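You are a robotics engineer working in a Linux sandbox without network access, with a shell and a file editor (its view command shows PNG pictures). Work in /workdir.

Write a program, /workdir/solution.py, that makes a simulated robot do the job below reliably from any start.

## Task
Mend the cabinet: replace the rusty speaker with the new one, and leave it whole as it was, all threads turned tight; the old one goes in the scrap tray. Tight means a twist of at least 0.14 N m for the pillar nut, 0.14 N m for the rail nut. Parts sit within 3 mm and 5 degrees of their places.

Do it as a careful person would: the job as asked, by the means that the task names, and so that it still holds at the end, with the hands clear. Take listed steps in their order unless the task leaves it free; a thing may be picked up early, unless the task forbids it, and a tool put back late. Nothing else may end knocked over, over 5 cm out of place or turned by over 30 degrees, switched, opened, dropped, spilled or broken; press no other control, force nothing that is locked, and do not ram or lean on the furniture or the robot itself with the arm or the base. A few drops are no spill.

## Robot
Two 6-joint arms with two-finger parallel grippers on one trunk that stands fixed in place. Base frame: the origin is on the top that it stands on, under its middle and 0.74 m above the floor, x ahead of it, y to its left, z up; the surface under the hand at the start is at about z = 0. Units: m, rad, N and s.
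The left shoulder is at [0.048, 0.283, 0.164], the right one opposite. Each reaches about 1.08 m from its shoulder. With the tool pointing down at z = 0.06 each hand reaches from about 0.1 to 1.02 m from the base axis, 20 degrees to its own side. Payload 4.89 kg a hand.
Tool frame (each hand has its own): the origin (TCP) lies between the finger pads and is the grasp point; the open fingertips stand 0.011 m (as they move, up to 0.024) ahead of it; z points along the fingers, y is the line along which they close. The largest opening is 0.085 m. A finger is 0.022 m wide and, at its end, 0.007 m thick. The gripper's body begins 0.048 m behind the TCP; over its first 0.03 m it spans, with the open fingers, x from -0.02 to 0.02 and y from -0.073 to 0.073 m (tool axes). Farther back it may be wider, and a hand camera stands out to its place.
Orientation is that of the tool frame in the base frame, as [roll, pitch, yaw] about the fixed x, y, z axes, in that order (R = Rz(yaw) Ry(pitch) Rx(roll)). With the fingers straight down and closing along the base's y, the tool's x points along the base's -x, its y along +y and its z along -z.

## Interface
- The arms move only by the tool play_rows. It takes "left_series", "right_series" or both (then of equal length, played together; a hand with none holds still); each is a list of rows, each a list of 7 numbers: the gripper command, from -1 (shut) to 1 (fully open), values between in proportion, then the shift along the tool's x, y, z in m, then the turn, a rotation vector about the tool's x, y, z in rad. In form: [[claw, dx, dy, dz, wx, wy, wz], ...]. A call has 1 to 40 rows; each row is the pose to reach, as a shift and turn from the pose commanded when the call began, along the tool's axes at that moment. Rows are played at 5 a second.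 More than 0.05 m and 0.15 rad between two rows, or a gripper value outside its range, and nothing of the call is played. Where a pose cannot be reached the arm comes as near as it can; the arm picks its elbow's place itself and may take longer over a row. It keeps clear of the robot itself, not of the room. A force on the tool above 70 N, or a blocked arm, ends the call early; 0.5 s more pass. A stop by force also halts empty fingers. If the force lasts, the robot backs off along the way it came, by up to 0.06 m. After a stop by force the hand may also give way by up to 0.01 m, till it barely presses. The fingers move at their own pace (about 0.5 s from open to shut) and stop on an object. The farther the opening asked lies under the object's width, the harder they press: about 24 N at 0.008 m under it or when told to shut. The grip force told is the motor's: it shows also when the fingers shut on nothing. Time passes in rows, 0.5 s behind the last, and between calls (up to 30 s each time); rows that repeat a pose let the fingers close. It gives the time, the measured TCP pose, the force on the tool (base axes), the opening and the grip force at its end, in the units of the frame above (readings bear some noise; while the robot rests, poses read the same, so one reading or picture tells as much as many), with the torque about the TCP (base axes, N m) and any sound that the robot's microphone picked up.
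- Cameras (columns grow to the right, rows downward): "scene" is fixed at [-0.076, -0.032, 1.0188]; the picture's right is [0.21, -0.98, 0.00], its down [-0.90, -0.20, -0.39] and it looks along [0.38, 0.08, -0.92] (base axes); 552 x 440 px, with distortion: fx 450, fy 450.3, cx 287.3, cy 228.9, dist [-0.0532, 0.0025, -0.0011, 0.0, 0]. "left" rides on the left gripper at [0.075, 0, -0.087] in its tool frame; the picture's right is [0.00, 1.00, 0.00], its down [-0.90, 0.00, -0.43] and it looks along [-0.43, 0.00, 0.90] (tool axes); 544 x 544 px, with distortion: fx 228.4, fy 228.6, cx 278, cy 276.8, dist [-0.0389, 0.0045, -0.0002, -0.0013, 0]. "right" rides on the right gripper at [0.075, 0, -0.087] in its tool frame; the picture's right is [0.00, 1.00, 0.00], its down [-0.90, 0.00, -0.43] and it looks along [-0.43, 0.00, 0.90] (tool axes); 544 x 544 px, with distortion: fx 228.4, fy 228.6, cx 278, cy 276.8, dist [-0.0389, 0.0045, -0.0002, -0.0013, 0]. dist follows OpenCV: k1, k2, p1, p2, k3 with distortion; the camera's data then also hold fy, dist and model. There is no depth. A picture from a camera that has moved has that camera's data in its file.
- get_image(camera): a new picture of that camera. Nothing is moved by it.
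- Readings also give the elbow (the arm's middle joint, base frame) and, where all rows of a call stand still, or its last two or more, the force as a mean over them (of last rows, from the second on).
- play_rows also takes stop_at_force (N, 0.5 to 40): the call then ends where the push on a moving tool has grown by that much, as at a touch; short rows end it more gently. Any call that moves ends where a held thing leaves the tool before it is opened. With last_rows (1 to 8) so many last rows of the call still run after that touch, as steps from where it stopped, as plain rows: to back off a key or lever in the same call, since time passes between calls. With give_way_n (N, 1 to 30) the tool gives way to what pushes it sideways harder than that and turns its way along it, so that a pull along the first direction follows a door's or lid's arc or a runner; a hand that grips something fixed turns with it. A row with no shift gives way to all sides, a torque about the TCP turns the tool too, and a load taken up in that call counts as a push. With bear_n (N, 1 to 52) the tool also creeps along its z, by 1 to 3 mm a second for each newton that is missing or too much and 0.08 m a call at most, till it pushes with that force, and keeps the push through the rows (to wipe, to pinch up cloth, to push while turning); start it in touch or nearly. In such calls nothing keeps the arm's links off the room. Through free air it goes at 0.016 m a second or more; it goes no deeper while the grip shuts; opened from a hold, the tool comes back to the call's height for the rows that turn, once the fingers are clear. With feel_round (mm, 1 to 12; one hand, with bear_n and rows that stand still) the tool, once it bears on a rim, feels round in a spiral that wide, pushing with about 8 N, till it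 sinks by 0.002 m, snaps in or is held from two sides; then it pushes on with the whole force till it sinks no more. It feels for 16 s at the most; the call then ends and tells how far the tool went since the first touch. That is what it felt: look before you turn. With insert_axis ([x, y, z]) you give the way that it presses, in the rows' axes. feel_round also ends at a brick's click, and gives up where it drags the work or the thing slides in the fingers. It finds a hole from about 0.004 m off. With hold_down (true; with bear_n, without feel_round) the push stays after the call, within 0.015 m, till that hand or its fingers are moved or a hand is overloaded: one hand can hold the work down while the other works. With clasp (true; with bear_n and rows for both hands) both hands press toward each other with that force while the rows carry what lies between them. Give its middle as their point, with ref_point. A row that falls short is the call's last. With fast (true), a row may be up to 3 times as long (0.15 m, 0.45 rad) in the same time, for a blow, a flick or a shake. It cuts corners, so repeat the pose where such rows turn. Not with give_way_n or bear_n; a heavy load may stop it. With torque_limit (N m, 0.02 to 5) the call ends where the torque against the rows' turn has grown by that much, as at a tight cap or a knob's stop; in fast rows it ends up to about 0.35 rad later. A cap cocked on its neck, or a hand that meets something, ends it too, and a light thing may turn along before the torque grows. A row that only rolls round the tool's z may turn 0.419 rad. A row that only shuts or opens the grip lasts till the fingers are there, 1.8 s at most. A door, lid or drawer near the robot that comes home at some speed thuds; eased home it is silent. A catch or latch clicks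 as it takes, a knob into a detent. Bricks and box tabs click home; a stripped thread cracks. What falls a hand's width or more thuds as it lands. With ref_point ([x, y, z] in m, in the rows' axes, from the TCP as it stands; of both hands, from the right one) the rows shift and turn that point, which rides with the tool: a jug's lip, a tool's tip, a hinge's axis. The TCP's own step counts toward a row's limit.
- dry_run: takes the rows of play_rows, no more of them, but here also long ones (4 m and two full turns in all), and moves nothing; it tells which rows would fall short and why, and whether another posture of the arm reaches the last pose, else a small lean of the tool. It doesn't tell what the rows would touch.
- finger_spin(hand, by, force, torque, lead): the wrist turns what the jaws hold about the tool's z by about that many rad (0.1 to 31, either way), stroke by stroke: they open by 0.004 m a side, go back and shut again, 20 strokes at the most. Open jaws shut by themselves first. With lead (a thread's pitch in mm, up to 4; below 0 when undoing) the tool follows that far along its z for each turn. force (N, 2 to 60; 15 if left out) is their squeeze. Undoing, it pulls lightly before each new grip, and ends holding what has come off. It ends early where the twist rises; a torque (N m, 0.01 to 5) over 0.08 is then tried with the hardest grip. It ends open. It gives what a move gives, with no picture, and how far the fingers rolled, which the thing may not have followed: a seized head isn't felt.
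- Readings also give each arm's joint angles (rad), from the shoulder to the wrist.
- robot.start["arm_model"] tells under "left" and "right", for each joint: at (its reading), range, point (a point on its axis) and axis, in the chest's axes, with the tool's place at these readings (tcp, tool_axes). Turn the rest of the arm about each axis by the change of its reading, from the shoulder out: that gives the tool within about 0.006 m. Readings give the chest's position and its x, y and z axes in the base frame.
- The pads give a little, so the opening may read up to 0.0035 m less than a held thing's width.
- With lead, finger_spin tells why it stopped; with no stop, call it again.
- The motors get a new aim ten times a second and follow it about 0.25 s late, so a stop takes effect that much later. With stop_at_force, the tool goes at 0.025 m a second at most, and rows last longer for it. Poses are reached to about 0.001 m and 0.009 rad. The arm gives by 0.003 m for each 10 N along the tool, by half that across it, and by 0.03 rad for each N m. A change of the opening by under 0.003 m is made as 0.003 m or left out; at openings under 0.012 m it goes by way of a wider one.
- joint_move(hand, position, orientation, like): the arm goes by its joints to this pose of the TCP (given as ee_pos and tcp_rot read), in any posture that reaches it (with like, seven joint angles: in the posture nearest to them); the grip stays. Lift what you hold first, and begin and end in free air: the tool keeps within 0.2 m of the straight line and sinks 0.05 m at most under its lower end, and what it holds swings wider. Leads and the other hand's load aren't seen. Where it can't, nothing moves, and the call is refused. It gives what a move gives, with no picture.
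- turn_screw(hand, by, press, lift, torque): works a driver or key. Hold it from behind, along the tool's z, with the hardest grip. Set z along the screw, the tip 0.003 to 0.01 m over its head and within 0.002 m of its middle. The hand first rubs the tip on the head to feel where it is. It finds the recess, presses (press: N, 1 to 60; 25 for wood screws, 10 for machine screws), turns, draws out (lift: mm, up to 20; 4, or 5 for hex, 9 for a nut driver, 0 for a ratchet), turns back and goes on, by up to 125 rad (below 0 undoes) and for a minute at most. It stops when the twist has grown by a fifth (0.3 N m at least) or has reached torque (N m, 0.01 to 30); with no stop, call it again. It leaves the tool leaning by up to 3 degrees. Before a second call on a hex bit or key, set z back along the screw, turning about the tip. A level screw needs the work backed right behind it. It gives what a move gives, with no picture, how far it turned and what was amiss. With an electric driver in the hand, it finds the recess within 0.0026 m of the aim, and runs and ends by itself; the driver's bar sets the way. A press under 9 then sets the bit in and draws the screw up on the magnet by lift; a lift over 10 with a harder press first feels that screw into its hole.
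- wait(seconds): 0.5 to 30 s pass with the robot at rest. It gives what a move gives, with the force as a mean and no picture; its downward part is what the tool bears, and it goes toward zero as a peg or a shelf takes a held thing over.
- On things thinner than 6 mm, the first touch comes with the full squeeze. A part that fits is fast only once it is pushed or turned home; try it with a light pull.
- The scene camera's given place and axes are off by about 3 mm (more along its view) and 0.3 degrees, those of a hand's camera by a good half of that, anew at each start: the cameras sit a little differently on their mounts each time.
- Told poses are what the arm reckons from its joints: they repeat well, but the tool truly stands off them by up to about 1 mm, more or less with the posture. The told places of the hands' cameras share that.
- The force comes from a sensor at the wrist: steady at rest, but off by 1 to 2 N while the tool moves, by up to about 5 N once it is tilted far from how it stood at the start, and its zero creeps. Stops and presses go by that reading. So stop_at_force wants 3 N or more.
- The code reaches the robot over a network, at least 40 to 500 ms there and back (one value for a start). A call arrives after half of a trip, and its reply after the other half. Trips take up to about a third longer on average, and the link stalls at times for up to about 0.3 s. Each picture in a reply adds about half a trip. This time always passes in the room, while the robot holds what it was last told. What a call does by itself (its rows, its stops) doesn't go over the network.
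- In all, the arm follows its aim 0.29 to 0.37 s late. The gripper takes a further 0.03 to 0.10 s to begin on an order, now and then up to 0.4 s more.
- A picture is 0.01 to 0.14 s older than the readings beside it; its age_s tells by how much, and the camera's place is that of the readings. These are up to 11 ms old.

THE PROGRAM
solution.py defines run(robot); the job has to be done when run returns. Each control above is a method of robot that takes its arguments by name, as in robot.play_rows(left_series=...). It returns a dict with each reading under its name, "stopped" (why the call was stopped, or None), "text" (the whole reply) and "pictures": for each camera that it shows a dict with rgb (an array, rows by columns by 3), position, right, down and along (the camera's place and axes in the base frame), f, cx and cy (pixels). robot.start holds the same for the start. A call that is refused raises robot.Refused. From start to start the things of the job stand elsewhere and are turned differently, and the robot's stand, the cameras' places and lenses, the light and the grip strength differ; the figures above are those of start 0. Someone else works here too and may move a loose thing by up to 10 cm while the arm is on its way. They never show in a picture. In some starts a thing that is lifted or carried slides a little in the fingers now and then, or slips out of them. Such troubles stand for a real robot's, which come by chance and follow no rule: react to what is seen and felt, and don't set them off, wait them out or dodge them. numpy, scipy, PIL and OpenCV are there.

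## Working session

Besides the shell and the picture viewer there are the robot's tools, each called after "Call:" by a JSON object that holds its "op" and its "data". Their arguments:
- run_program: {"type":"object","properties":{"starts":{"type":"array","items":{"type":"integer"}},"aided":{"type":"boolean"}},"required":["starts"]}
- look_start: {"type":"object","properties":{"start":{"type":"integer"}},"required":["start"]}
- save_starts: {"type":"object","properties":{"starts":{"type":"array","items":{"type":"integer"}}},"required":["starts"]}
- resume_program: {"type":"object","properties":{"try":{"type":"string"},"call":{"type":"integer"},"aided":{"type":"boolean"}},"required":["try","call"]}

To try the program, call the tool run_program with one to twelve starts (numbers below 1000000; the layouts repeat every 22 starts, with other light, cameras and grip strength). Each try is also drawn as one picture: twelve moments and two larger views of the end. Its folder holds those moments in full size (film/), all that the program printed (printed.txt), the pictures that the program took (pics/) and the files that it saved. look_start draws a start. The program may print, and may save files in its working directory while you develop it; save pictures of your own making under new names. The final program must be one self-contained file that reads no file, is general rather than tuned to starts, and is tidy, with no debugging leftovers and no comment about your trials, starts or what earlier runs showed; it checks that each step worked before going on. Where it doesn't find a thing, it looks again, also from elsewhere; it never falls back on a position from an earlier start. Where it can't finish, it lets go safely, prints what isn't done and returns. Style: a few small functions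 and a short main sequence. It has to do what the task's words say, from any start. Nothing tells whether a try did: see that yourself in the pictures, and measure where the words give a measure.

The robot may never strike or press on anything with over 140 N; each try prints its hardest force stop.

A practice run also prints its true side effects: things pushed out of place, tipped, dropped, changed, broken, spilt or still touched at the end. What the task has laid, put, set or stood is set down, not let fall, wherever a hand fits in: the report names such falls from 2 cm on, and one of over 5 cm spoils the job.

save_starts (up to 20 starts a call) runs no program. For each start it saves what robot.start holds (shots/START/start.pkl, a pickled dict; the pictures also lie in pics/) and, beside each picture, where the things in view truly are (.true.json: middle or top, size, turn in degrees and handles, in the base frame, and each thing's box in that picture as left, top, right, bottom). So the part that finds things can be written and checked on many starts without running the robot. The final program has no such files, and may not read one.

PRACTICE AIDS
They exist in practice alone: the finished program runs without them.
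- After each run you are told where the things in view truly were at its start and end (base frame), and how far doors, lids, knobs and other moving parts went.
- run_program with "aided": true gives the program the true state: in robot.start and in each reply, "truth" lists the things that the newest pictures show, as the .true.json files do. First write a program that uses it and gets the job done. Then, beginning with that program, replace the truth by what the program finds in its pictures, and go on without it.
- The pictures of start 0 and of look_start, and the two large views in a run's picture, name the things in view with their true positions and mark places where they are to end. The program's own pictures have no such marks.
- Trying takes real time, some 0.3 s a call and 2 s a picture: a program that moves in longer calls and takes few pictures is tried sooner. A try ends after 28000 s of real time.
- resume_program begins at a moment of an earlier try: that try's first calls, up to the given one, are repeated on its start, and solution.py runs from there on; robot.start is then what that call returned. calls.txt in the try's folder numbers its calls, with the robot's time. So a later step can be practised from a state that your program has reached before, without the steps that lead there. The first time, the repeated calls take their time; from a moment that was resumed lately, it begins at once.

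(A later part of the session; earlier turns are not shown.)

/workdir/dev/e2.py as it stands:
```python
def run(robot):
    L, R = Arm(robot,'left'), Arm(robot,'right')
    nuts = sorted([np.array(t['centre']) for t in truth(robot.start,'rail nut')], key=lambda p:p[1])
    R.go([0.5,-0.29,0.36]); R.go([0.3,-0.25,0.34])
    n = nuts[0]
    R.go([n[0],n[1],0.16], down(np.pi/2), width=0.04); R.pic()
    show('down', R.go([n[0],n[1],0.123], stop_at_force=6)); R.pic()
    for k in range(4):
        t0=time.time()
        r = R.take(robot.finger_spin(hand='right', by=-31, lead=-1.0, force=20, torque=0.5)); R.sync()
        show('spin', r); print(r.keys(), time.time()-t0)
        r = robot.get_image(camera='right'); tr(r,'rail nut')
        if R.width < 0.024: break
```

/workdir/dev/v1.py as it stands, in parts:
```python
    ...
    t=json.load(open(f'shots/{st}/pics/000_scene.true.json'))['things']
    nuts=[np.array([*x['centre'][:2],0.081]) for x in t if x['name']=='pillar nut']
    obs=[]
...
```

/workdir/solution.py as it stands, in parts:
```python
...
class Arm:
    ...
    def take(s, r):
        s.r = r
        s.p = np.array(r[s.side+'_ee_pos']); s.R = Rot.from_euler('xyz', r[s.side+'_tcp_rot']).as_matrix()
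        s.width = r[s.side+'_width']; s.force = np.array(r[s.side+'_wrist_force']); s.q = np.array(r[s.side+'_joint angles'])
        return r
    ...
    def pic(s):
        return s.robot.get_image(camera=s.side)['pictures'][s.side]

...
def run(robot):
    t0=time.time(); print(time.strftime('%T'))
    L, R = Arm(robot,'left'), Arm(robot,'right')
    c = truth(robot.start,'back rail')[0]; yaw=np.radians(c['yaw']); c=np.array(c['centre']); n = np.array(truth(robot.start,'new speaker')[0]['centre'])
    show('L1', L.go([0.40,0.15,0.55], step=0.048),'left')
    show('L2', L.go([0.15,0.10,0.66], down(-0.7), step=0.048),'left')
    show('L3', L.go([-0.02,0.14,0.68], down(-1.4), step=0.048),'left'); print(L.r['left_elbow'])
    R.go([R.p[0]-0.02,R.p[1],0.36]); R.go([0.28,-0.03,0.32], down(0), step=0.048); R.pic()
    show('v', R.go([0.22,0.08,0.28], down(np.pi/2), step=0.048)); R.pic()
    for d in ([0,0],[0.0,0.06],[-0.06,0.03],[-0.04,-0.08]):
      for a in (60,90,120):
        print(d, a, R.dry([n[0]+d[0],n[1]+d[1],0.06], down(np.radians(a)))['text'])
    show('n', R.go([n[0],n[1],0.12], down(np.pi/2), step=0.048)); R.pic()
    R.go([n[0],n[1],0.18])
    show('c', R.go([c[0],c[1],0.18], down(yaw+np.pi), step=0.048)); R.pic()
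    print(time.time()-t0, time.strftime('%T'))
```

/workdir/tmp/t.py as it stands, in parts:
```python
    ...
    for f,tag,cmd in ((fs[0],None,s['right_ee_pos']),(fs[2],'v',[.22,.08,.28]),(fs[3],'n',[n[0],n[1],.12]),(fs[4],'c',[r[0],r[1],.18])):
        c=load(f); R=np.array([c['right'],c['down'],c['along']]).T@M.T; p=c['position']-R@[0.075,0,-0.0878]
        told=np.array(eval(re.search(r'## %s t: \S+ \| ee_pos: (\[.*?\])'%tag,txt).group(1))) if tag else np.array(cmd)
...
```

View /workdir/tmp/a.png

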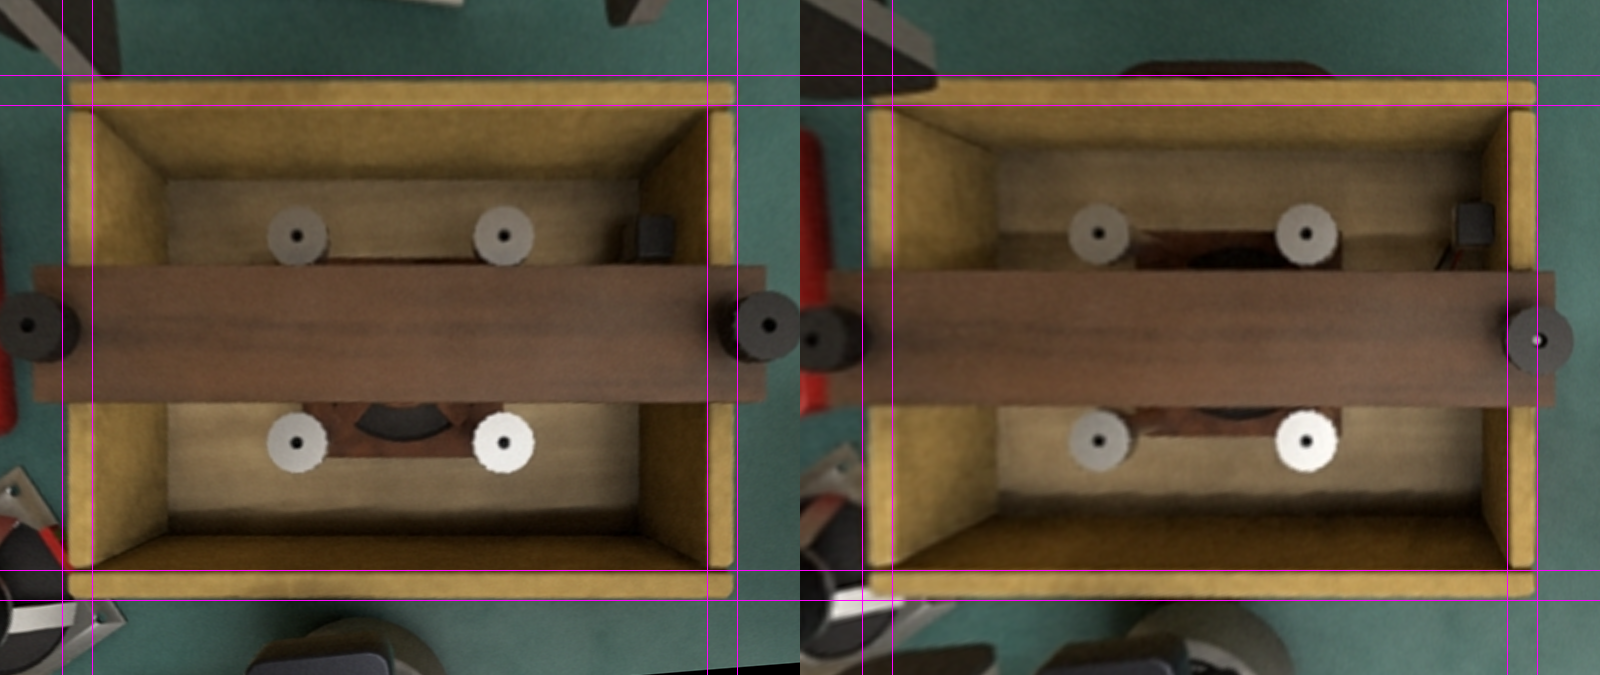

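```bash
cd /workdir; cat > dev/core.py <<'EOF'
import numpy as np, cv2, time, os
from scipy.spatial.transform import Rotation as Rot
from scipy.optimize import least_squares
LOG=open('log.txt','w')
def log(*a):
    LOG.write(' '.join(str(np.round(x,4).tolist()) if isinstance(x,(np.ndarray,float)) else str(x) for x in a)+'\n'); LOG.flush()
TILT=np.arcsin(0.4297)
CAM_AXES=np.array([[0,1,0],[-np.cos(TILT),0,-np.sin(TILT)],[-np.sin(TILT),0,np.cos(TILT)]]).T
CAM_AT=np.array([0.075,0,-0.0878])
def down(yaw, lean=0.0):
    return Rot.from_euler('ZY',[yaw,-lean]).as_matrix() @ np.diag([-1., 1., -1.])
def claw(w): return float(np.clip(w/0.0425-1,-1,1))
def tip(w): return 0.011+np.sqrt(0.0571**2-(w/2-0.0055)**2)-0.0435
class View:
    def __init__(s,pic,mount):
        s.rgb=pic['rgb'].astype(np.float32); s.gray=s.rgb.mean(2); s.pic=pic
        s.R0=Rot.from_matrix(np.array([pic['right'],pic['down'],pic['along']]).T).as_matrix(); s.p0=np.array(pic['position'])
        s.tool_R=s.R0@CAM_AXES.T; s.tool_p=s.p0-s.tool_R@CAM_AT
        s.set(mount)
    def set(s,m):
        s.p=s.p0+s.R0@m[:3]; s.R=s.R0@Rot.from_rotvec(m[3:]).as_matrix(); return s
    def project(s,P):
        Q=(np.asarray(P,float)-s.p)@s.R; c=s.pic
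        x,y=Q[...,0]/Q[...,2],Q[...,1]/Q[...,2]; k1,k2,p1,p2,k3=c['dist']; r=x*x+y*y; g=1+k1*r+k2*r*r
        return np.stack([c['f']*(x*g+2*p1*x*y+p2*(r+2*x*x))+c['cx'],c['fy']*(y*g+p1*(r+2*y*y)+2*p2*x*y)+c['cy']],-1)
    def patch(s,p,half,res):
        a=np.arange(-half,half+res/2,res); A,B=np.meshgrid(a,a)
        uv=s.project(np.stack([p[0]+A,p[1]+B,A*0+p[2]],-1)).astype(np.float32)
        return cv2.remap(s.gray,uv[...,0],uv[...,1],cv2.INTER_LINEAR,borderMode=cv2.BORDER_REPLICATE),A,B
def hole(c,p,reach=0.006):
    res=0.0004
    g,A,B=c.patch(p,reach+0.01,res)
    a=np.arange(-22,23)*res; r=np.hypot(*np.meshgrid(a,a)); 
    L=np.log(g+8); core=(r<0.002).astype(np.float32); ring=((r>0.004)&(r<0.008)).astype(np.float32)
    m=cv2.filter2D(L,-1,ring/ring.sum()); sd=np.sqrt(np.maximum(cv2.filter2D(L*L,-1,ring/ring.sum())-m*m,0))
    sc=m-cv2.filter2D(L,-1,core/core.sum())-2*sd; sc[np.hypot(A,B)>reach]=-9
    k=np.unravel_index(sc.argmax(),sc.shape); q=np.array([p[0]+A[k],p[1]+B[k],p[2]])
    for _ in range(4):
        g,A,B=c.patch(q,0.007,0.0002); r=np.hypot(A,B); m=(r>0.0045)&(r<0.007)
        co=np.linalg.lstsq(np.stack([A[m],B[m],1+0*A[m]],1),g[m],rcond=None)[0]; d=1-g/(co[0]*A+co[1]*B+co[2])
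        w=np.clip(d/np.percentile(d[r<0.002],70),0.15,0.8)-0.15; w*=r<0.0042
        q=q+[(w*A).sum()/(w.sum()+1e-9),(w*B).sum()/(w.sum()+1e-9),0]
    return q,float(sc.max())
class Hand:
    def __init__(s, robot, side):
        s.robot, s.side, s.mount = robot, side, np.zeros(6)
        s.take(robot.start); s.sync(); s.lean=0.; s.asked=0.085 if s.width>0.08 else (s.width if robot.start[side+'_gripper_force']<5 else s.width-0.009)
        s.yaw=(1 if side=='right' else -1)*s.q[0]-s.q[6]*(1 if side=='right' else -1)
    def take(s, r):
        s.r = r; g=lambda k: r[s.side+'_'+k]
        s.at=np.array(g('ee_pos')); s.width=g('width'); s.force=np.array(r.get(s.side+'_mean force',g('wrist_force'))); s.q=np.array(g('joint angles')); s.torque=np.array(g('ft_torque'))
        s.room=r.get(s.side+" joints allow a turn about the tool's z of")
        return r
    def sync(s):
        s.p, s.R = s.at.copy(), Rot.from_euler('xyz', s.r[s.side+'_tcp_rot']).as_matrix()
    def play(s, rows, **kw):
        r=s.take(s.robot.play_rows(**{s.side+'_series': [[float(v) for v in x] for x in rows]}, **kw))
        if r['stopped'] or 'bear_n' in kw or 'give_way_n' in kw: s.sync()
        else: s.p=s.p+s.R@np.array(rows[-1][1:4]); s.R=s.R@Rot.from_rotvec(rows[-1][4:]).as_matrix()
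        h=np.arctan2(-s.R[0,1],s.R[1,1]); g=(s.q[0]-s.q[6])*(1 if s.side=='right' else -1); s.yaw=h+2*np.pi*np.round((g-h)/(2*np.pi))
        return r
    def go(s, p, yaw=None, width=None, step=0.048, hold=0, **kw):
        p=np.array(p,float); yaw=s.yaw if yaw is None else yaw
        if width is not None: s.asked=width
        n=max(1,int(np.ceil(max(np.linalg.norm(p-s.p)/step,abs(yaw-s.yaw)/0.14))))
        way=[(s.p+(p-s.p)*k/n, down(s.yaw+(yaw-s.yaw)*k/n)) for k in range(1,n+1)]; way+=way[-1:]*hold
        while way:
            r=s.play([[claw(s.asked),*(s.R.T@(a-s.p)),*Rot.from_matrix(s.R.T@b).as_rotvec()] for a,b in way[:40]],**kw); way=way[40:]
            if r['stopped']: break
        return r
    def roll(s,by):
        n=int(np.ceil(abs(by)/0.41))
        if n: return s.play([[claw(s.asked),0,0,0,0,0,by*k/n] for k in range(1,n+1)])
    def grip(s,w,n=1):
        s.asked=w; return s.play([[claw(w),0,0,0,0,0,0]]*n)
    def look(s,sync=True):
        r=s.robot.get_image(camera=s.side); s.truth=r.get('truth'); v=View(r['pictures'][s.side],s.mount)
        if sync: s.p,s.R=v.tool_p,v.tool_R
        return v
    def note(s,tag):
        log(tag,'t',s.r['t'],'at',s.at,'aim',s.p,'yaw',round(s.yaw,2),'F',s.force,'T',s.torque,'w',s.width,'g',s.r[s.side+'_gripper_force'],'room',s.room,s.r['stopped'],[l for l in s.r['text'].split('\n') if not l.startswith(('left','right','chest','t:','head','stopped'))] or '')
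def truth(r, name):
    return [t for t in r if t['name']==name and 'centre' in t]
def tr(h,name): log('   true',name,[(t['centre'],t['yaw'],t['tilt']) for t in truth(h.truth,name)])
def calibrate(h,views,nuts):
    obs=[]
    for v in views:
        for i,p in enumerate(nuts):
            q,e=hole(v,p)
            if e>0.3: obs.append((v,i,v.project(q)))
    def f(x):
        N=x[6:].reshape(-1,3)
        return np.concatenate([v.set(x[:6]).project(N[i])-uv for v,i,uv in obs]+[x[:3]*50,x[3:6]*33,(N[:,2]-nuts[:,2])*330])
    s=least_squares(f,np.r_[np.zeros(6),np.ravel(nuts)],x_scale=1e-3,loss='soft_l1',f_scale=0.2)
    h.mount=s.x[:6]; log('cal',h.mount*1e3,len(obs),float(np.sqrt(np.mean(s.fun[:2*len(obs)]**2))))
    return s.x[6:].reshape(-1,3)
def begin(robot):
    L,h=Hand(robot,'left'),Hand(robot,'right'); T=robot.start['truth']
    L.go([0.40,0.15,0.55]); L.go([0.15,0.10,0.66],-0.7); L.go([-0.02,0.14,0.68],-1.4)
    c=truth(T,'back rail')[0]; yaw=np.radians(c['yaw']); c=np.array(c['centre'])
    nuts=np.array([[*x['centre'][:2],0.081] for x in truth(T,'pillar nut')])
    h.go([h.p[0]-0.02,h.p[1],0.36]); h.go([0.28,-0.03,0.32],0); views=[h.look()]
    h.go([c[0],c[1],0.2],yaw+np.pi); views.append(h.look())
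    h.roll(-1.57); views.append(h.look()); h.roll(3.14); views.append(h.look())
    N=calibrate(h,views,nuts); c=N.mean(0); d=N[2]+N[3]-N[0]-N[1]
    return h,c[:2],np.arctan2(d[1],d[0])
def on(c,yaw,x,y,z): return np.array([c[0]+x*np.cos(yaw)-y*np.sin(yaw),c[1]+x*np.sin(yaw)+y*np.cos(yaw),z])
OPEN,SHUT=0.032,0.013
def rolls(w,a,b,dz=0):
    n=int(np.ceil(abs(b-a)/0.41)); return [[claw(w),0,0,dz,0,0,a+(b-a)*k/n] for k in range(1,n+1)]
def row(w,dz,a): return [[claw(w),0,0,dz,0,0,a]]
def take_nut(h,p,yaw,depth=0.012):
    h.go([p[0],p[1],max(h.p[2],0.16)],yaw,width=OPEN); h.go([p[0],p[1],p[2]+0.04]); v=h.look(); q,e=hole(v,p); log('nut',q,e)
    h.go([q[0],q[1],p[2]+tip(0.022)-depth],step=0.02,hold=2); h.note('down'); return q
def undo(h,pull=0.002):
    f0=h.force.copy(); tot=0; dz=0
    for k in range(12):
        a,b=h.room[0]-0.05,h.room[1]+0.05
        rows=row(OPEN,dz,0)+rolls(OPEN,0,a,dz)+row(OPEN,dz,a)+row(SHUT,dz,a)+rolls(SHUT,a,b,dz)+row(SHUT,dz-0.0008-pull,b)*3
        h.asked=SHUT; h.play(rows); tot+=a-b; dz=pull; h.note('undo %.1f'%tot)
        if h.force[2]-f0[2]>-2.5: return tot
def do_up(h,limit=0.15,n=12):
    tot=0
    for k in range(n):
        a,b=h.room[0]-0.05,h.room[1]+0.05
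        h.asked=SHUT; h.play(row(OPEN,0,0)+rolls(OPEN,0,b)+row(OPEN,0,b)+row(SHUT,0,b)+row(SHUT,0.0008,b)*3); h.note(' grip'); y=h.yaw
        r=h.play(rolls(SHUT,0,a-b)+row(SHUT,0,a-b)*2,torque_limit=limit); tot+=y-h.yaw; h.note('up %.1f'%tot)
        if r['stopped']: return tot
def probe(h,z0,depth):
    p=h.p.copy()
    for d in (0,0.0005,0.001,0.0015,0.002,0.003):
        h.go([p[0]+d,p[1],z0+0.012]); h.go([p[0]+d,p[1],z0+0.003]); h.go([p[0]+d,p[1],z0-depth],step=0.002,hold=2,stop_at_force=4); h.note('probe %.4f'%d); h.go([p[0]+d,p[1],z0+0.012]); h.look()
    h.go([p[0],p[1],z0+0.003]);h.go([p[0],p[1],z0-depth],step=0.002,hold=2,stop_at_force=4); h.note('seat')
def torque_test(h):
    for lim in (0.2,0.3,0.45,0.7):
        if h.room[0]<1.5: h.grip(OPEN); h.roll(-2.5); h.grip(SHUT,2); h.note('regrip')
        h.play(row(SHUT,0,0)*3); h.note(' rest')
        h.play([[claw(SHUT),0,0,0,0,0,0.05*k] for k in range(1,25)],torque_limit=lim); h.note('tight %.2f'%lim); h.look(False); tr(h,'rail nut'); tr(h,'pillar nut')
        h.grip(OPEN,2); h.note(' open'); h.grip(SHUT,2)
def set_down(h,p,z,yaw=None,high=0.2):
    h.go([h.p[0],h.p[1],high]); h.look(); h.go([p[0],p[1],high],yaw); h.go([p[0],p[1],z+0.008],hold=2); h.note('over'); h.look()
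    h.go([p[0],p[1],z-0.008],step=0.002,stop_at_force=3); h.note('touch')
EOF
cat > dev/e4.py <<'EOF'
def run(robot):
    mode={-96:0,-92:1,-88:2,-72:3}[int(truth(robot.start['truth'],'back rail')[0]['yaw'])]
    h,c,yaw=begin(robot); t0=time.time()
    take_nut(h,on(c,yaw,0.129,0,0.113),yaw+np.pi); z=h.p[2]; undo(h); log('real',time.time()-t0); h.look(False); tr(h,'rail nut')
    if mode in (0,2):
        h.go(h.p+[0,0,0.012]); h.look()
        if mode==0: probe(h,z+0.011,0.01)
        else: h.go([h.p[0],h.p[1],z],step=0.002,hold=2,stop_at_force=4); h.note('seat')
        do_up(h,0.08 if mode==0 else 0.15); torque_test(h); h.grip(OPEN); h.go(h.p+[0,0,0.05]); h.look(); return
    set_down(h,[0.24,-0.28],z-0.096,1.2); h.grip(OPEN); h.go(h.p+[0,0,0.03]); h.look(); h.go(h.p+[0,0,0.13])
    take_nut(h,on(c,yaw,-0.129,0,0.113),yaw+np.pi); z=h.p[2]; undo(h)
    set_down(h,[0.24,-0.36],z-0.096,1.2); h.grip(OPEN); h.go(h.p+[0,0,0.03]); h.look(); h.go(h.p+[0,0,0.13])
    h.go(on(c,yaw,0,0,0.2),yaw+np.pi,width=0.07); h.look()
    h.go(on(c,yaw,0.02 if mode==1 else 0,0,0.085+tip(0.052)+0.02)); h.look(); h.go(h.p-[0,0,0.02],stop_at_force=5); h.grip(0.04,3); h.note('rail'); h.look(False); z=h.p[2]
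    h.go(h.p+[0,0,0.02],step=0.004,hold=2); h.note('lift'); h.look(); tr(h,'back rail')
    set_down(h,[0.40,-0.50],z-0.084,0.0); h.grip(0.07); h.go(h.p+[0,0,0.05]); h.look(); h.go(h.p+[0,0,0.12]); h.look(); tr(h,'back rail')
    h.go(on(c,yaw,0,0,0.2),yaw+np.pi); h.look()
    for i,(x,y) in enumerate(((1,1),(1,-1),(-1,-1),(-1,1))):
        take_nut(h,on(c,yaw,0.042*x,0.042*y,0.081),yaw+np.pi); z=h.p[2]; undo(h); h.look(False); tr(h,'pillar nut')
        h.go(h.p+[0,0,0.015]); h.roll(h.yaw-yaw-np.pi); h.look()
        if mode==3:
            probe(h,z+0.012,0.011); do_up(h,0.1); torque_test(h); h.grip(OPEN); h.go(h.p+[0,0,0.05]); h.look(); return
        set_down(h,[0.32+0.07*(i//2),-0.28-0.08*(i%2)],z-0.019,1.2); h.grip(OPEN); h.go(h.p+[0,0,0.03]); h.look(); tr(h,'pillar nut'); h.go(h.p+[0,0,0.09])
    h.go(on(c,yaw,0,0,0.2),yaw+np.pi,width=0.075); h.look(); h.go(on(c,yaw,0,0,0.12)); h.look()
    h.go(on(c,yaw,0,0,0.068+tip(0.05)-0.016),stop_at_force=5); h.note('spk'); h.grip(0.035,3); h.note('spk'); h.look(False); z=h.p[2]
    h.go(h.p+[0,0,0.02],step=0.004,hold=2); h.note('lift'); h.look()
    set_down(h,[0.243,0.25],z-0.012,1.57,0.19); h.grip(0.075); h.go(h.p+[0,0,0.12]); h.look()
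    h.go(on(c,yaw,0,0,0.2),yaw+np.pi); h.look(); h.go(on(c,yaw,0,0,0.12)); h.look(); log('real',time.time()-t0)
EOF
cat dev/core.py dev/e4.py > solution.py
```

```text
(no output)
```

Call:
{"op": "run_program", "data": {"starts": [0,1,2,3], "aided": true}}

```text
start 0: the program ran to its end; ended at 178 s after 86 calls; force stops 0; side effects: none; picture: runs/006_start0/film.png
truly, at the start (base frame, m): practice cabinet middle [0.2, -0.043, 0.054], turned -96.0 degrees; new speaker middle [0.081, 0.194, 0.026], turned -62.0 degrees; back rail middle [0.187, -0.042, 0.09], turned -96.0 degrees; pillar nut middle [0.15, 0.004, 0.05], turned -96.0 degrees; pillar nut middle [0.233, -0.004, 0.05], turned -96.0 degrees; pillar nut middle [0.141, -0.079, 0.05], turned -96.0 degrees; pillar nut middle [0.225, -0.088, 0.05], turned -96.0 degrees; rail nut middle [0.2, 0.087, 0.104], turned -96.0 degrees; rail nut middle [0.174, -0.17, 0.104], turned -96.0 degrees; rusty speaker middle [0.187, -0.042, 0.042], turned -96.0 degrees; scrap tray top [0.243, 0.25, 0.004], turned -90.0 degrees; leaflet middle [0.521, 0.088, 0.133], turned -104.0 degrees; scrap tray middle [0.243, 0.25, 0.014], turned -90.0 degrees
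truly, at the end (base frame, m): practice cabinet middle [0.199, -0.046, 0.054], turned -96.0 degrees; new speaker middle [0.081, 0.194, 0.026], turned -62.0 degrees; back rail middle [0.186, -0.045, 0.09], turned -96.0 degrees; pillar nut middle [0.149, 0.002, 0.05], turned -96.0 degrees; pillar nut middle [0.232, -0.007, 0.05], turned -96.0 degrees; pillar nut middle [0.14, -0.082, 0.05], turned -96.0 degrees; pillar nut middle [0.224, -0.091, 0.05], turned -96.0 degrees; rail nut middle [0.2, 0.084, 0.104], turned -96.0 degrees; rail nut middle [0.173, -0.173, 0.109], turned -137.0 degrees; rusty speaker middle [0.186, -0.045, 0.042], turned -96.0 degrees; scrap tray top [0.243, 0.25, 0.004], turned -90.0 degrees; leaflet middle [0.521, 0.088, 0.133], turned -104.0 degrees

start 1: the program ran to its end; ended at 621 s after 200 calls; force stops 0; side effects: none; picture: runs/006_start1/film.png
truly, at the start (base frame, m): practice cabinet middle [0.217, -0.028, 0.054], turned -92.0 degrees; new speaker middle [0.045, 0.22, 0.026], turned -102.0 degrees; back rail middle [0.204, -0.028, 0.09], turned -92.0 degrees; pillar nut middle [0.164, 0.016, 0.05], turned -92.0 degrees; pillar nut middle [0.248, 0.012, 0.05], turned -92.0 degrees; pillar nut middle [0.161, -0.068, 0.05], turned -92.0 degrees; pillar nut middle [0.245, -0.072, 0.05], turned -92.0 degrees; rail nut middle [0.21, 0.101, 0.104], turned -92.0 degrees; rail nut middle [0.199, -0.157, 0.104], turned -92.0 degrees; rusty speaker middle [0.204, -0.028, 0.042], turned -92.0 degrees; scrap tray top [0.243, 0.25, 0.004], turned -90.0 degrees; leaflet middle [0.517, -0.096, 0.133], turned -89.0 degrees
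truly, at the end (base frame, m): practice cabinet middle [0.217, -0.029, 0.054], turned -92.0 degrees; new speaker middle [0.045, 0.22, 0.026], turned -102.0 degrees; back rail middle [0.42, -0.501, 0.006], turned 180.0 degrees; pillar nut middle [0.32, -0.281, 0.031], turned -44.0 degrees; rail nut middle [0.241, -0.36, 0.009], turned -59.0 degrees; rail nut middle [0.241, -0.28, 0.009], turned -73.0 degrees; rusty speaker middle [0.244, 0.249, 0.03], turned -90.0 degrees; scrap tray middle [0.243, 0.25, 0.014], turned -90.0 degrees; leaflet middle [0.517, -0.096, 0.133], turned -89.0 degrees

start 2: the program ran to its end; ended at 184 s after 64 calls; force stops 0; side effects: none; picture: runs/006_start2/film.png
truly, at the start (base frame, m): practice cabinet middle [0.198, -0.034, 0.054], turned -88.0 degrees; new speaker middle [0.05, 0.221, 0.026], turned -101.0 degrees; back rail middle [0.185, -0.034, 0.09], turned -88.0 degrees; pillar nut middle [0.142, 0.006, 0.05], turned -88.0 degrees; pillar nut middle [0.226, 0.009, 0.05], turned -88.0 degrees; pillar nut middle [0.145, -0.078, 0.05], turned -88.0 degrees; pillar nut middle [0.229, -0.075, 0.05], turned -88.0 degrees; rail nut middle [0.18, 0.095, 0.104], turned -88.0 degrees; rail nut middle [0.191, -0.163, 0.104], turned -88.0 degrees; rusty speaker middle [0.185, -0.034, 0.042], turned -88.0 degrees; scrap tray top [0.243, 0.25, 0.004], turned -90.0 degrees; leaflet middle [0.519, 0.016, 0.133], turned -76.0 degrees; scrap tray middle [0.243, 0.25, 0.014], turned -90.0 degrees
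truly, at the end (base frame, m): practice cabinet middle [0.197, -0.035, 0.054], turned -88.0 degrees; new speaker middle [0.05, 0.221, 0.026], turned -101.0 degrees; back rail middle [0.185, -0.035, 0.09], turned -88.0 degrees; pillar nut middle [0.141, 0.005, 0.05], turned -88.0 degrees; pillar nut middle [0.225, 0.009, 0.05], turned -88.0 degrees; pillar nut middle [0.144, -0.079, 0.05], turned -88.0 degrees; pillar nut middle [0.228, -0.075, 0.05], turned -88.0 degrees; rail nut middle [0.18, 0.094, 0.104], turned -88.0 degrees; rail nut middle [0.19, -0.164, 0.104], turned 39.0 degrees; rusty speaker middle [0.185, -0.035, 0.042], turned -88.0 degrees; scrap tray top [0.243, 0.25, 0.004], turned -90.0 degrees; leaflet middle [0.519, 0.016, 0.133], turned -76.0 degrees; scrap tray middle [0.243, 0.25, 0.014], turned -90.0 degrees

start 3: the program ran to its end; ended at 386 s after 162 calls; force stops 0; side effects: none; picture: runs/006_start3/film.png
truly, at the start (base frame, m): practice cabinet middle [0.231, -0.025, 0.054], turned -72.0 degrees; new speaker middle [0.045, 0.247, 0.026], turned -67.0 degrees; back rail middle [0.219, -0.028, 0.09], turned -72.0 degrees; pillar nut middle [0.166, -0.002, 0.05], turned -72.0 degrees; pillar nut middle [0.245, 0.025, 0.05], turned -72.0 degrees; pillar nut middle [0.192, -0.082, 0.05], turned -72.0 degrees; pillar nut middle [0.272, -0.055, 0.05], turned -72.0 degrees; rail nut middle [0.178, 0.094, 0.104], turned -72.0 degrees; rail nut middle [0.259, -0.151, 0.104], turned -72.0 degrees; rusty speaker middle [0.219, -0.028, 0.042], turned -72.0 degrees; scrap tray top [0.243, 0.25, 0.004], turned -90.0 degrees; leaflet middle [0.516, -0.032, 0.133], turned -86.0 degrees; scrap tray middle [0.243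, 0.25, 0.014], turned -90.0 degrees
truly, at the end (base frame, m): practice cabinet middle [0.23, -0.026, 0.054], turned -72.0 degrees; new speaker middle [0.045, 0.247, 0.026], turned -67.0 degrees; back rail middle [0.401, -0.499, 0.006], turned 180.0 degrees; pillar nut middle [0.165, -0.003, 0.05], turned -72.0 degrees; pillar nut middle [0.245, 0.024, 0.05], turned -72.0 degrees; pillar nut middle [0.192, -0.083, 0.05], turned -72.0 degrees; pillar nut middle [0.271, -0.056, 0.05], turned -44.0 degrees; rail nut middle [0.241, -0.359, 0.009], turned -15.0 degrees; rail nut middle [0.241, -0.278, 0.009], turned -1.0 degrees; rusty speaker middle [0.218, -0.03, 0.042], turned -72.0 degrees; scrap tray top [0.243, 0.25, 0.004], turned -90.0 degrees; leaflet middle [0.516, -0.032, 0.133], turned -86.0 degrees; scrap tray middle [0.243, 0.25, 0.014], turned -90.0 degrees
```

```bash
cd /workdir; sed -e 's/ aim \[[^]]*\]//; s/, /,/g; s/None//' runs/006_start0/log.txt | grep -v -E "^ grip|pillar|^ rest|^ open" | cut -c1-230; echo; sed -e 's/ aim \[[^]]*\]//; s/, /,/g; s/None//' runs/006_start2/log.txt | grep -v -E "^ grip|pillar|undo" | cut -c1-250
```

```text
cal [-1.3855,1.2863,1.5417,-1.4791,-1.2201,-0.548] 16 0.0598
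nut [0.1746,-0.1699,0.113] 0.8545
down t 26.5 at [0.174,-0.1699,0.125] yaw 1.47 F [-0.5,0.18,-1.04] T [0.01,-0.09,0.01] w 0.0319 g 0.1 room [3.84,-2.094]  
undo 5.8 t 34.3 at [0.1737,-0.1703,0.1256] yaw 3.52 F [-3.11,1.5,-5.58] T [0.04,0.03,0.01] w 0.0224 g 20.4 room [5.934,-0.175]  
undo 11.8 t 43.0 at [0.1748,-0.1699,0.1265] yaw 3.64 F [0.43,2.05,-6.65] T [-0.11,0.0,0.01] w 0.0239 g 23.1 room [5.934,0.0]  
undo 17.7 t 51.7 at [0.1743,-0.1702,0.1275] yaw 3.59 F [0.4,1.05,-6.31] T [0.02,-0.06,0.0] w 0.0224 g 20.0 room [5.934,0.0]  
undo 23.5 t 60.4 at [0.1744,-0.1702,0.1279] yaw 3.54 F [0.56,1.93,-6.38] T [-0.05,0.0,0.01] w 0.0239 g 23.4 room [5.934,0.0]  
undo 29.3 t 69.1 at [0.1745,-0.1701,0.1292] yaw 3.49 F [-0.3,1.65,-6.64] T [-0.04,-0.25,0.01] w 0.0224 g 20.5 room [5.76,-0.175]  
undo 35.2 t 77.6 at [0.1736,-0.1706,0.1298] yaw 3.62 F [-3.41,-0.45,-5.53] T [0.11,0.0,0.02] w 0.0224 g 21.5 room [5.934,0.0]  
undo 41.0 t 86.3 at [0.1748,-0.1698,0.1323] yaw 3.57 F [-0.11,0.3,-0.47] T [-0.03,0.0,-0.01] w 0.0239 g 24.3 room [5.934,0.0]  
real 145.4183
   true rail nut [([0.2,0.086,0.104],-96.0,0),([0.174,-0.17,0.111],92.0,0)]
probe 0.0000 t 92.5 at [0.1745,-0.1702,0.1303] yaw 3.57 F [-0.3,0.3,-0.7] T [-0.05,-0.08,0.0] w 0.0239 g 23.9 room [5.934,0.0] stopped in row 7 (right hand): the force on the tool changed by as much as was asked; the commanded pos
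probe 0.0005 t 97.7 at [0.1747,-0.17,0.1366] yaw 3.57 F [0.1,0.4,0.2] T [-0.04,-0.01,0.01] w 0.0239 g 23.4 room [5.934,0.0] stopped in row 4 (right hand): the force on the tool changed by as much as was asked; the commanded pose n
probe 0.0010 t 102.9 at [0.1763,-0.17,0.1368] yaw 3.57 F [-0.2,0.4,0.7] T [-0.01,-0.03,0.01] w 0.0239 g 23.3 room [5.934,0.0] stopped in row 4 (right hand): the force on the tool changed by as much as was asked; the commanded pose
probe 0.0015 t 108.1 at [0.1763,-0.1699,0.1368] yaw 3.57 F [-0.2,0.2,-0.3] T [-0.03,-0.06,0.0] w 0.0239 g 24.2 room [5.934,0.0] stopped in row 4 (right hand): the force on the tool changed by as much as was asked; the commanded po
probe 0.0020 t 113.3 at [0.1768,-0.1707,0.1367] yaw 3.57 F [0.1,-0.2,0.0] T [0.05,-0.01,0.0] w 0.0239 g 23.3 room [5.934,0.0] stopped in row 4 (right hand): the force on the tool changed by as much as was asked; the commanded pose
probe 0.0030 t 118.6 at [0.1779,-0.1702,0.1364] yaw 3.57 F [-0.2,0.9,0.6] T [-0.1,-0.05,0.01] w 0.0239 g 23.8 room [5.934,0.0] stopped in row 4 (right hand): the force on the tool changed by as much as was asked; the commanded pos
seat t 122.7 at [0.1746,-0.1699,0.1365] yaw 3.57 F [0.2,-0.2,0.3] T [0.04,-0.02,0.01] w 0.0239 g 23.5 room [5.934,0.0] stopped in row 4 (right hand): the force on the tool changed by as much as was asked; the commanded pose now li
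up 2.3 t 128.9 at [0.1778,-0.172,0.1393] yaw 1.19 F [1.7,-1.1,0.9] T [-0.1,-0.15,0.01] w 0.0141 g 15.2 room [3.491,-2.443] stopped in row 7 (right hand): the torque grew by the amount asked; the commanded pose is now the measured 
tight 0.20 t 132.8 at [0.1777,-0.1725,0.1403] yaw 0.9 F [0.4,-0.8,1.3] T [-0.03,0.02,0.0] w 0.0131 g 0.4 room [3.316,-2.793] stopped in row 6 (right hand): the held thing left the tool; the commanded pose is now the measured one 
   true rail nut [([0.2,0.084,0.104],-96.0,0),([0.178,-0.177,0.11],38.0,51)]
tight 0.30 t 144.2 at [0.1775,-0.1722,0.1414] yaw -0.3 F [-0.2,-0.3,2.8] T [-0.06,0.01,0.01] w 0.0131 g 0.1 room [2.094,-3.84]  
   true rail nut [([0.2,0.084,0.104],-96.0,0),([0.173,-0.175,0.11],-7.0,16)]
tight 0.45 t 154.8 at [0.1779,-0.1722,0.1417] yaw -1.5 F [-0.6,-2.2,3.0] T [-0.02,-0.02,0.03] w 0.0137 g 0.1 room [0.873,-5.061]  
   true rail nut [([0.2,0.084,0.104],-96.0,0),([0.173,-0.173,0.109],-74.0,0)]
regrip t 163.7 at [0.1775,-0.1721,0.1415] yaw 1.0 F [-1.57,0.56,3.92] T [-0.04,0.09,0.0] w 0.0137 g 0.6 room [3.316,-2.618]  
tight 0.70 t 170.9 at [0.1779,-0.173,0.1413] yaw -0.2 F [-0.4,-0.9,3.0] T [-0.11,0.0,0.02] w 0.0137 g 0.4 room [2.094,-3.84]  
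   true rail nut [([0.2,0.084,0.104],-96.0,0),([0.173,-0.173,0.109],-137.0,0)]

cal [0.3028,0.1998,3.9594,0.5448,0.4654,1.3053] 16 0.0681
nut [0.1905,-0.1625,0.113] 0.9481
down t 22.6 at [0.1909,-0.1625,0.1251] yaw 1.61 F [0.23,0.26,0.19] T [-0.02,-0.01,0.01] w 0.0315 g 0.1 room [4.014,-1.92]  
real 145.3928
   true rail nut [([0.18,0.094,0.104],-88.0,0),([0.191,-0.164,0.112],111.0,0)]
seat t 85.3 at [0.191,-0.1631,0.1295] yaw 3.53 F [0.8,-0.3,0.4] T [0.05,0.1,-0.01] w 0.0224 g 37.2 room [5.934,0.0] stopped in row 9 (right hand): the force on the tool changed by as much as was asked; the commanded pose now lies on the row's line,as
up 5.8 t 92.2 at [0.1908,-0.163,0.1292] yaw -2.35 F [-3.43,-1.04,1.02] T [-0.05,0.1,0.02] w 0.0224 g 35.3 room [0.0,-5.934]  
up 11.7 t 102.1 at [0.1909,-0.1624,0.1285] yaw -2.3 F [-0.36,1.38,-0.32] T [-0.03,-0.08,0.02] w 0.0239 g 41.1 room [0.0,-5.934]  
up 17.5 t 112.1 at [0.1906,-0.1625,0.1284] yaw -2.25 F [-1.98,-2.49,3.76] T [0.19,-0.05,0.01] w 0.0224 g 37.2 room [0.175,-5.934]  
up 23.5 t 121.9 at [0.191,-0.1626,0.1269] yaw -2.37 F [-0.82,-1.04,0.36] T [-0.06,-0.01,0.01] w 0.0239 g 40.7 room [0.0,-5.934]  
up 29.3 t 131.7 at [0.1907,-0.1628,0.126] yaw -2.32 F [-3.0,-1.75,1.02] T [-0.22,-0.01,0.01] w 0.0224 g 37.3 room [0.0,-5.934]  
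up 35.2 t 141.9 at [0.1907,-0.1628,0.1256] yaw -2.27 F [-2.35,-1.53,1.14] T [0.07,0.27,-0.01] w 0.0239 g 41.6 room [0.175,-5.934]  
up 38.2 t 150.1 at [0.1898,-0.1638,0.1247] yaw 0.62 F [0.4,-0.1,0.3] T [0.01,0.03,-0.22] w 0.022 g 37.4 room [2.967,-2.967] stopped in row 9 (right hand): the torque grew by the amount asked; the commanded pose is now the measured one 
 rest t 151.4 at [0.1898,-0.1639,0.1247] yaw 0.62 F [0.95,0.07,0.91] T [-0.2,-0.16,0.1] w 0.022 g 36.7 room [2.967,-2.967]  
tight 0.20 t 152.5 at [0.1897,-0.1638,0.1247] yaw 0.57 F [1.1,0.3,0.3] T [0.1,0.21,-0.25] w 0.022 g 37.4 room [2.967,-2.967] stopped in row 3 (right hand): the torque grew by the amount asked; the commanded pose is now the measured one 
   true rail nut [([0.18,0.094,0.104],-88.0,0),([0.19,-0.164,0.104],78.0,0)]
 open t 154.0 at [0.1898,-0.1638,0.1247] yaw 0.57 F [0.4,-0.27,0.44] T [0.04,0.03,0.0] w 0.0323 g 0.0 room [2.967,-2.967]  
 rest t 156.6 at [0.1897,-0.1638,0.1247] yaw 0.57 F [0.0,-0.27,1.18] T [0.25,0.05,-0.02] w 0.022 g 34.8 room [2.967,-2.967]  
tight 0.30 t 159.1 at [0.1896,-0.1637,0.1247] yaw 0.39 F [0.0,-0.1,0.4] T [-0.01,-0.08,-0.12] w 0.022 g 34.8 room [2.793,-3.142] stopped in row 5 (right hand): the torque grew by the amount asked; the commanded pose is now the measured one 
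   true rail nut [([0.18,0.094,0.104],-88.0,0),([0.19,-0.164,0.104],68.0,0)]
 open t 160.3 at [0.1896,-0.1637,0.1247] yaw 0.39 F [0.36,-0.29,0.16] T [0.03,0.08,0.01] w 0.0323 g 0.1 room [2.793,-3.142]  
 rest t 162.9 at [0.1896,-0.1637,0.1248] yaw 0.39 F [-0.15,-0.36,0.94] T [0.13,0.18,-0.12] w 0.022 g 34.3 room [2.793,-3.142]  
tight 0.45 t 167.8 at [0.1896,-0.1634,0.1246] yaw -0.02 F [-1.0,-1.2,1.7] T [0.21,-0.05,-0.06] w 0.0224 g 43.7 room [2.269,-3.665] stopped in row 10 (right hand): the torque grew by the amount asked; the commanded pose is now the measured one 
   true rail nut [([0.18,0.094,0.104],-88.0,0),([0.19,-0.164,0.104],46.0,0)]
 open t 169.3 at [0.1896,-0.1634,0.1246] yaw -0.02 F [0.31,-0.08,0.04] T [0.02,0.04,-0.01] w 0.0323 g 0.0 room [2.269,-3.665]  
 rest t 171.9 at [0.1895,-0.1634,0.1247] yaw -0.02 F [0.08,-0.38,1.28] T [-0.11,-0.06,0.22] w 0.0224 g 35.5 room [2.269,-3.665]  
tight 0.70 t 178.6 at [0.1897,-0.1629,0.1245] yaw -1.22 F [4.8,2.4,0.5] T [0.03,0.1,0.37] w 0.0239 g 41.3 room [1.222,-4.887]  
   true rail nut [([0.18,0.094,0.104],-88.0,0),([0.19,-0.164,0.104],39.0,0)]
 open t 180.1 at [0.1897,-0.163,0.1245] yaw -1.22 F [0.85,0.16,0.43] T [0.01,0.04,0.0] w 0.0327 g 0.1 room [1.222,-4.887]  
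```

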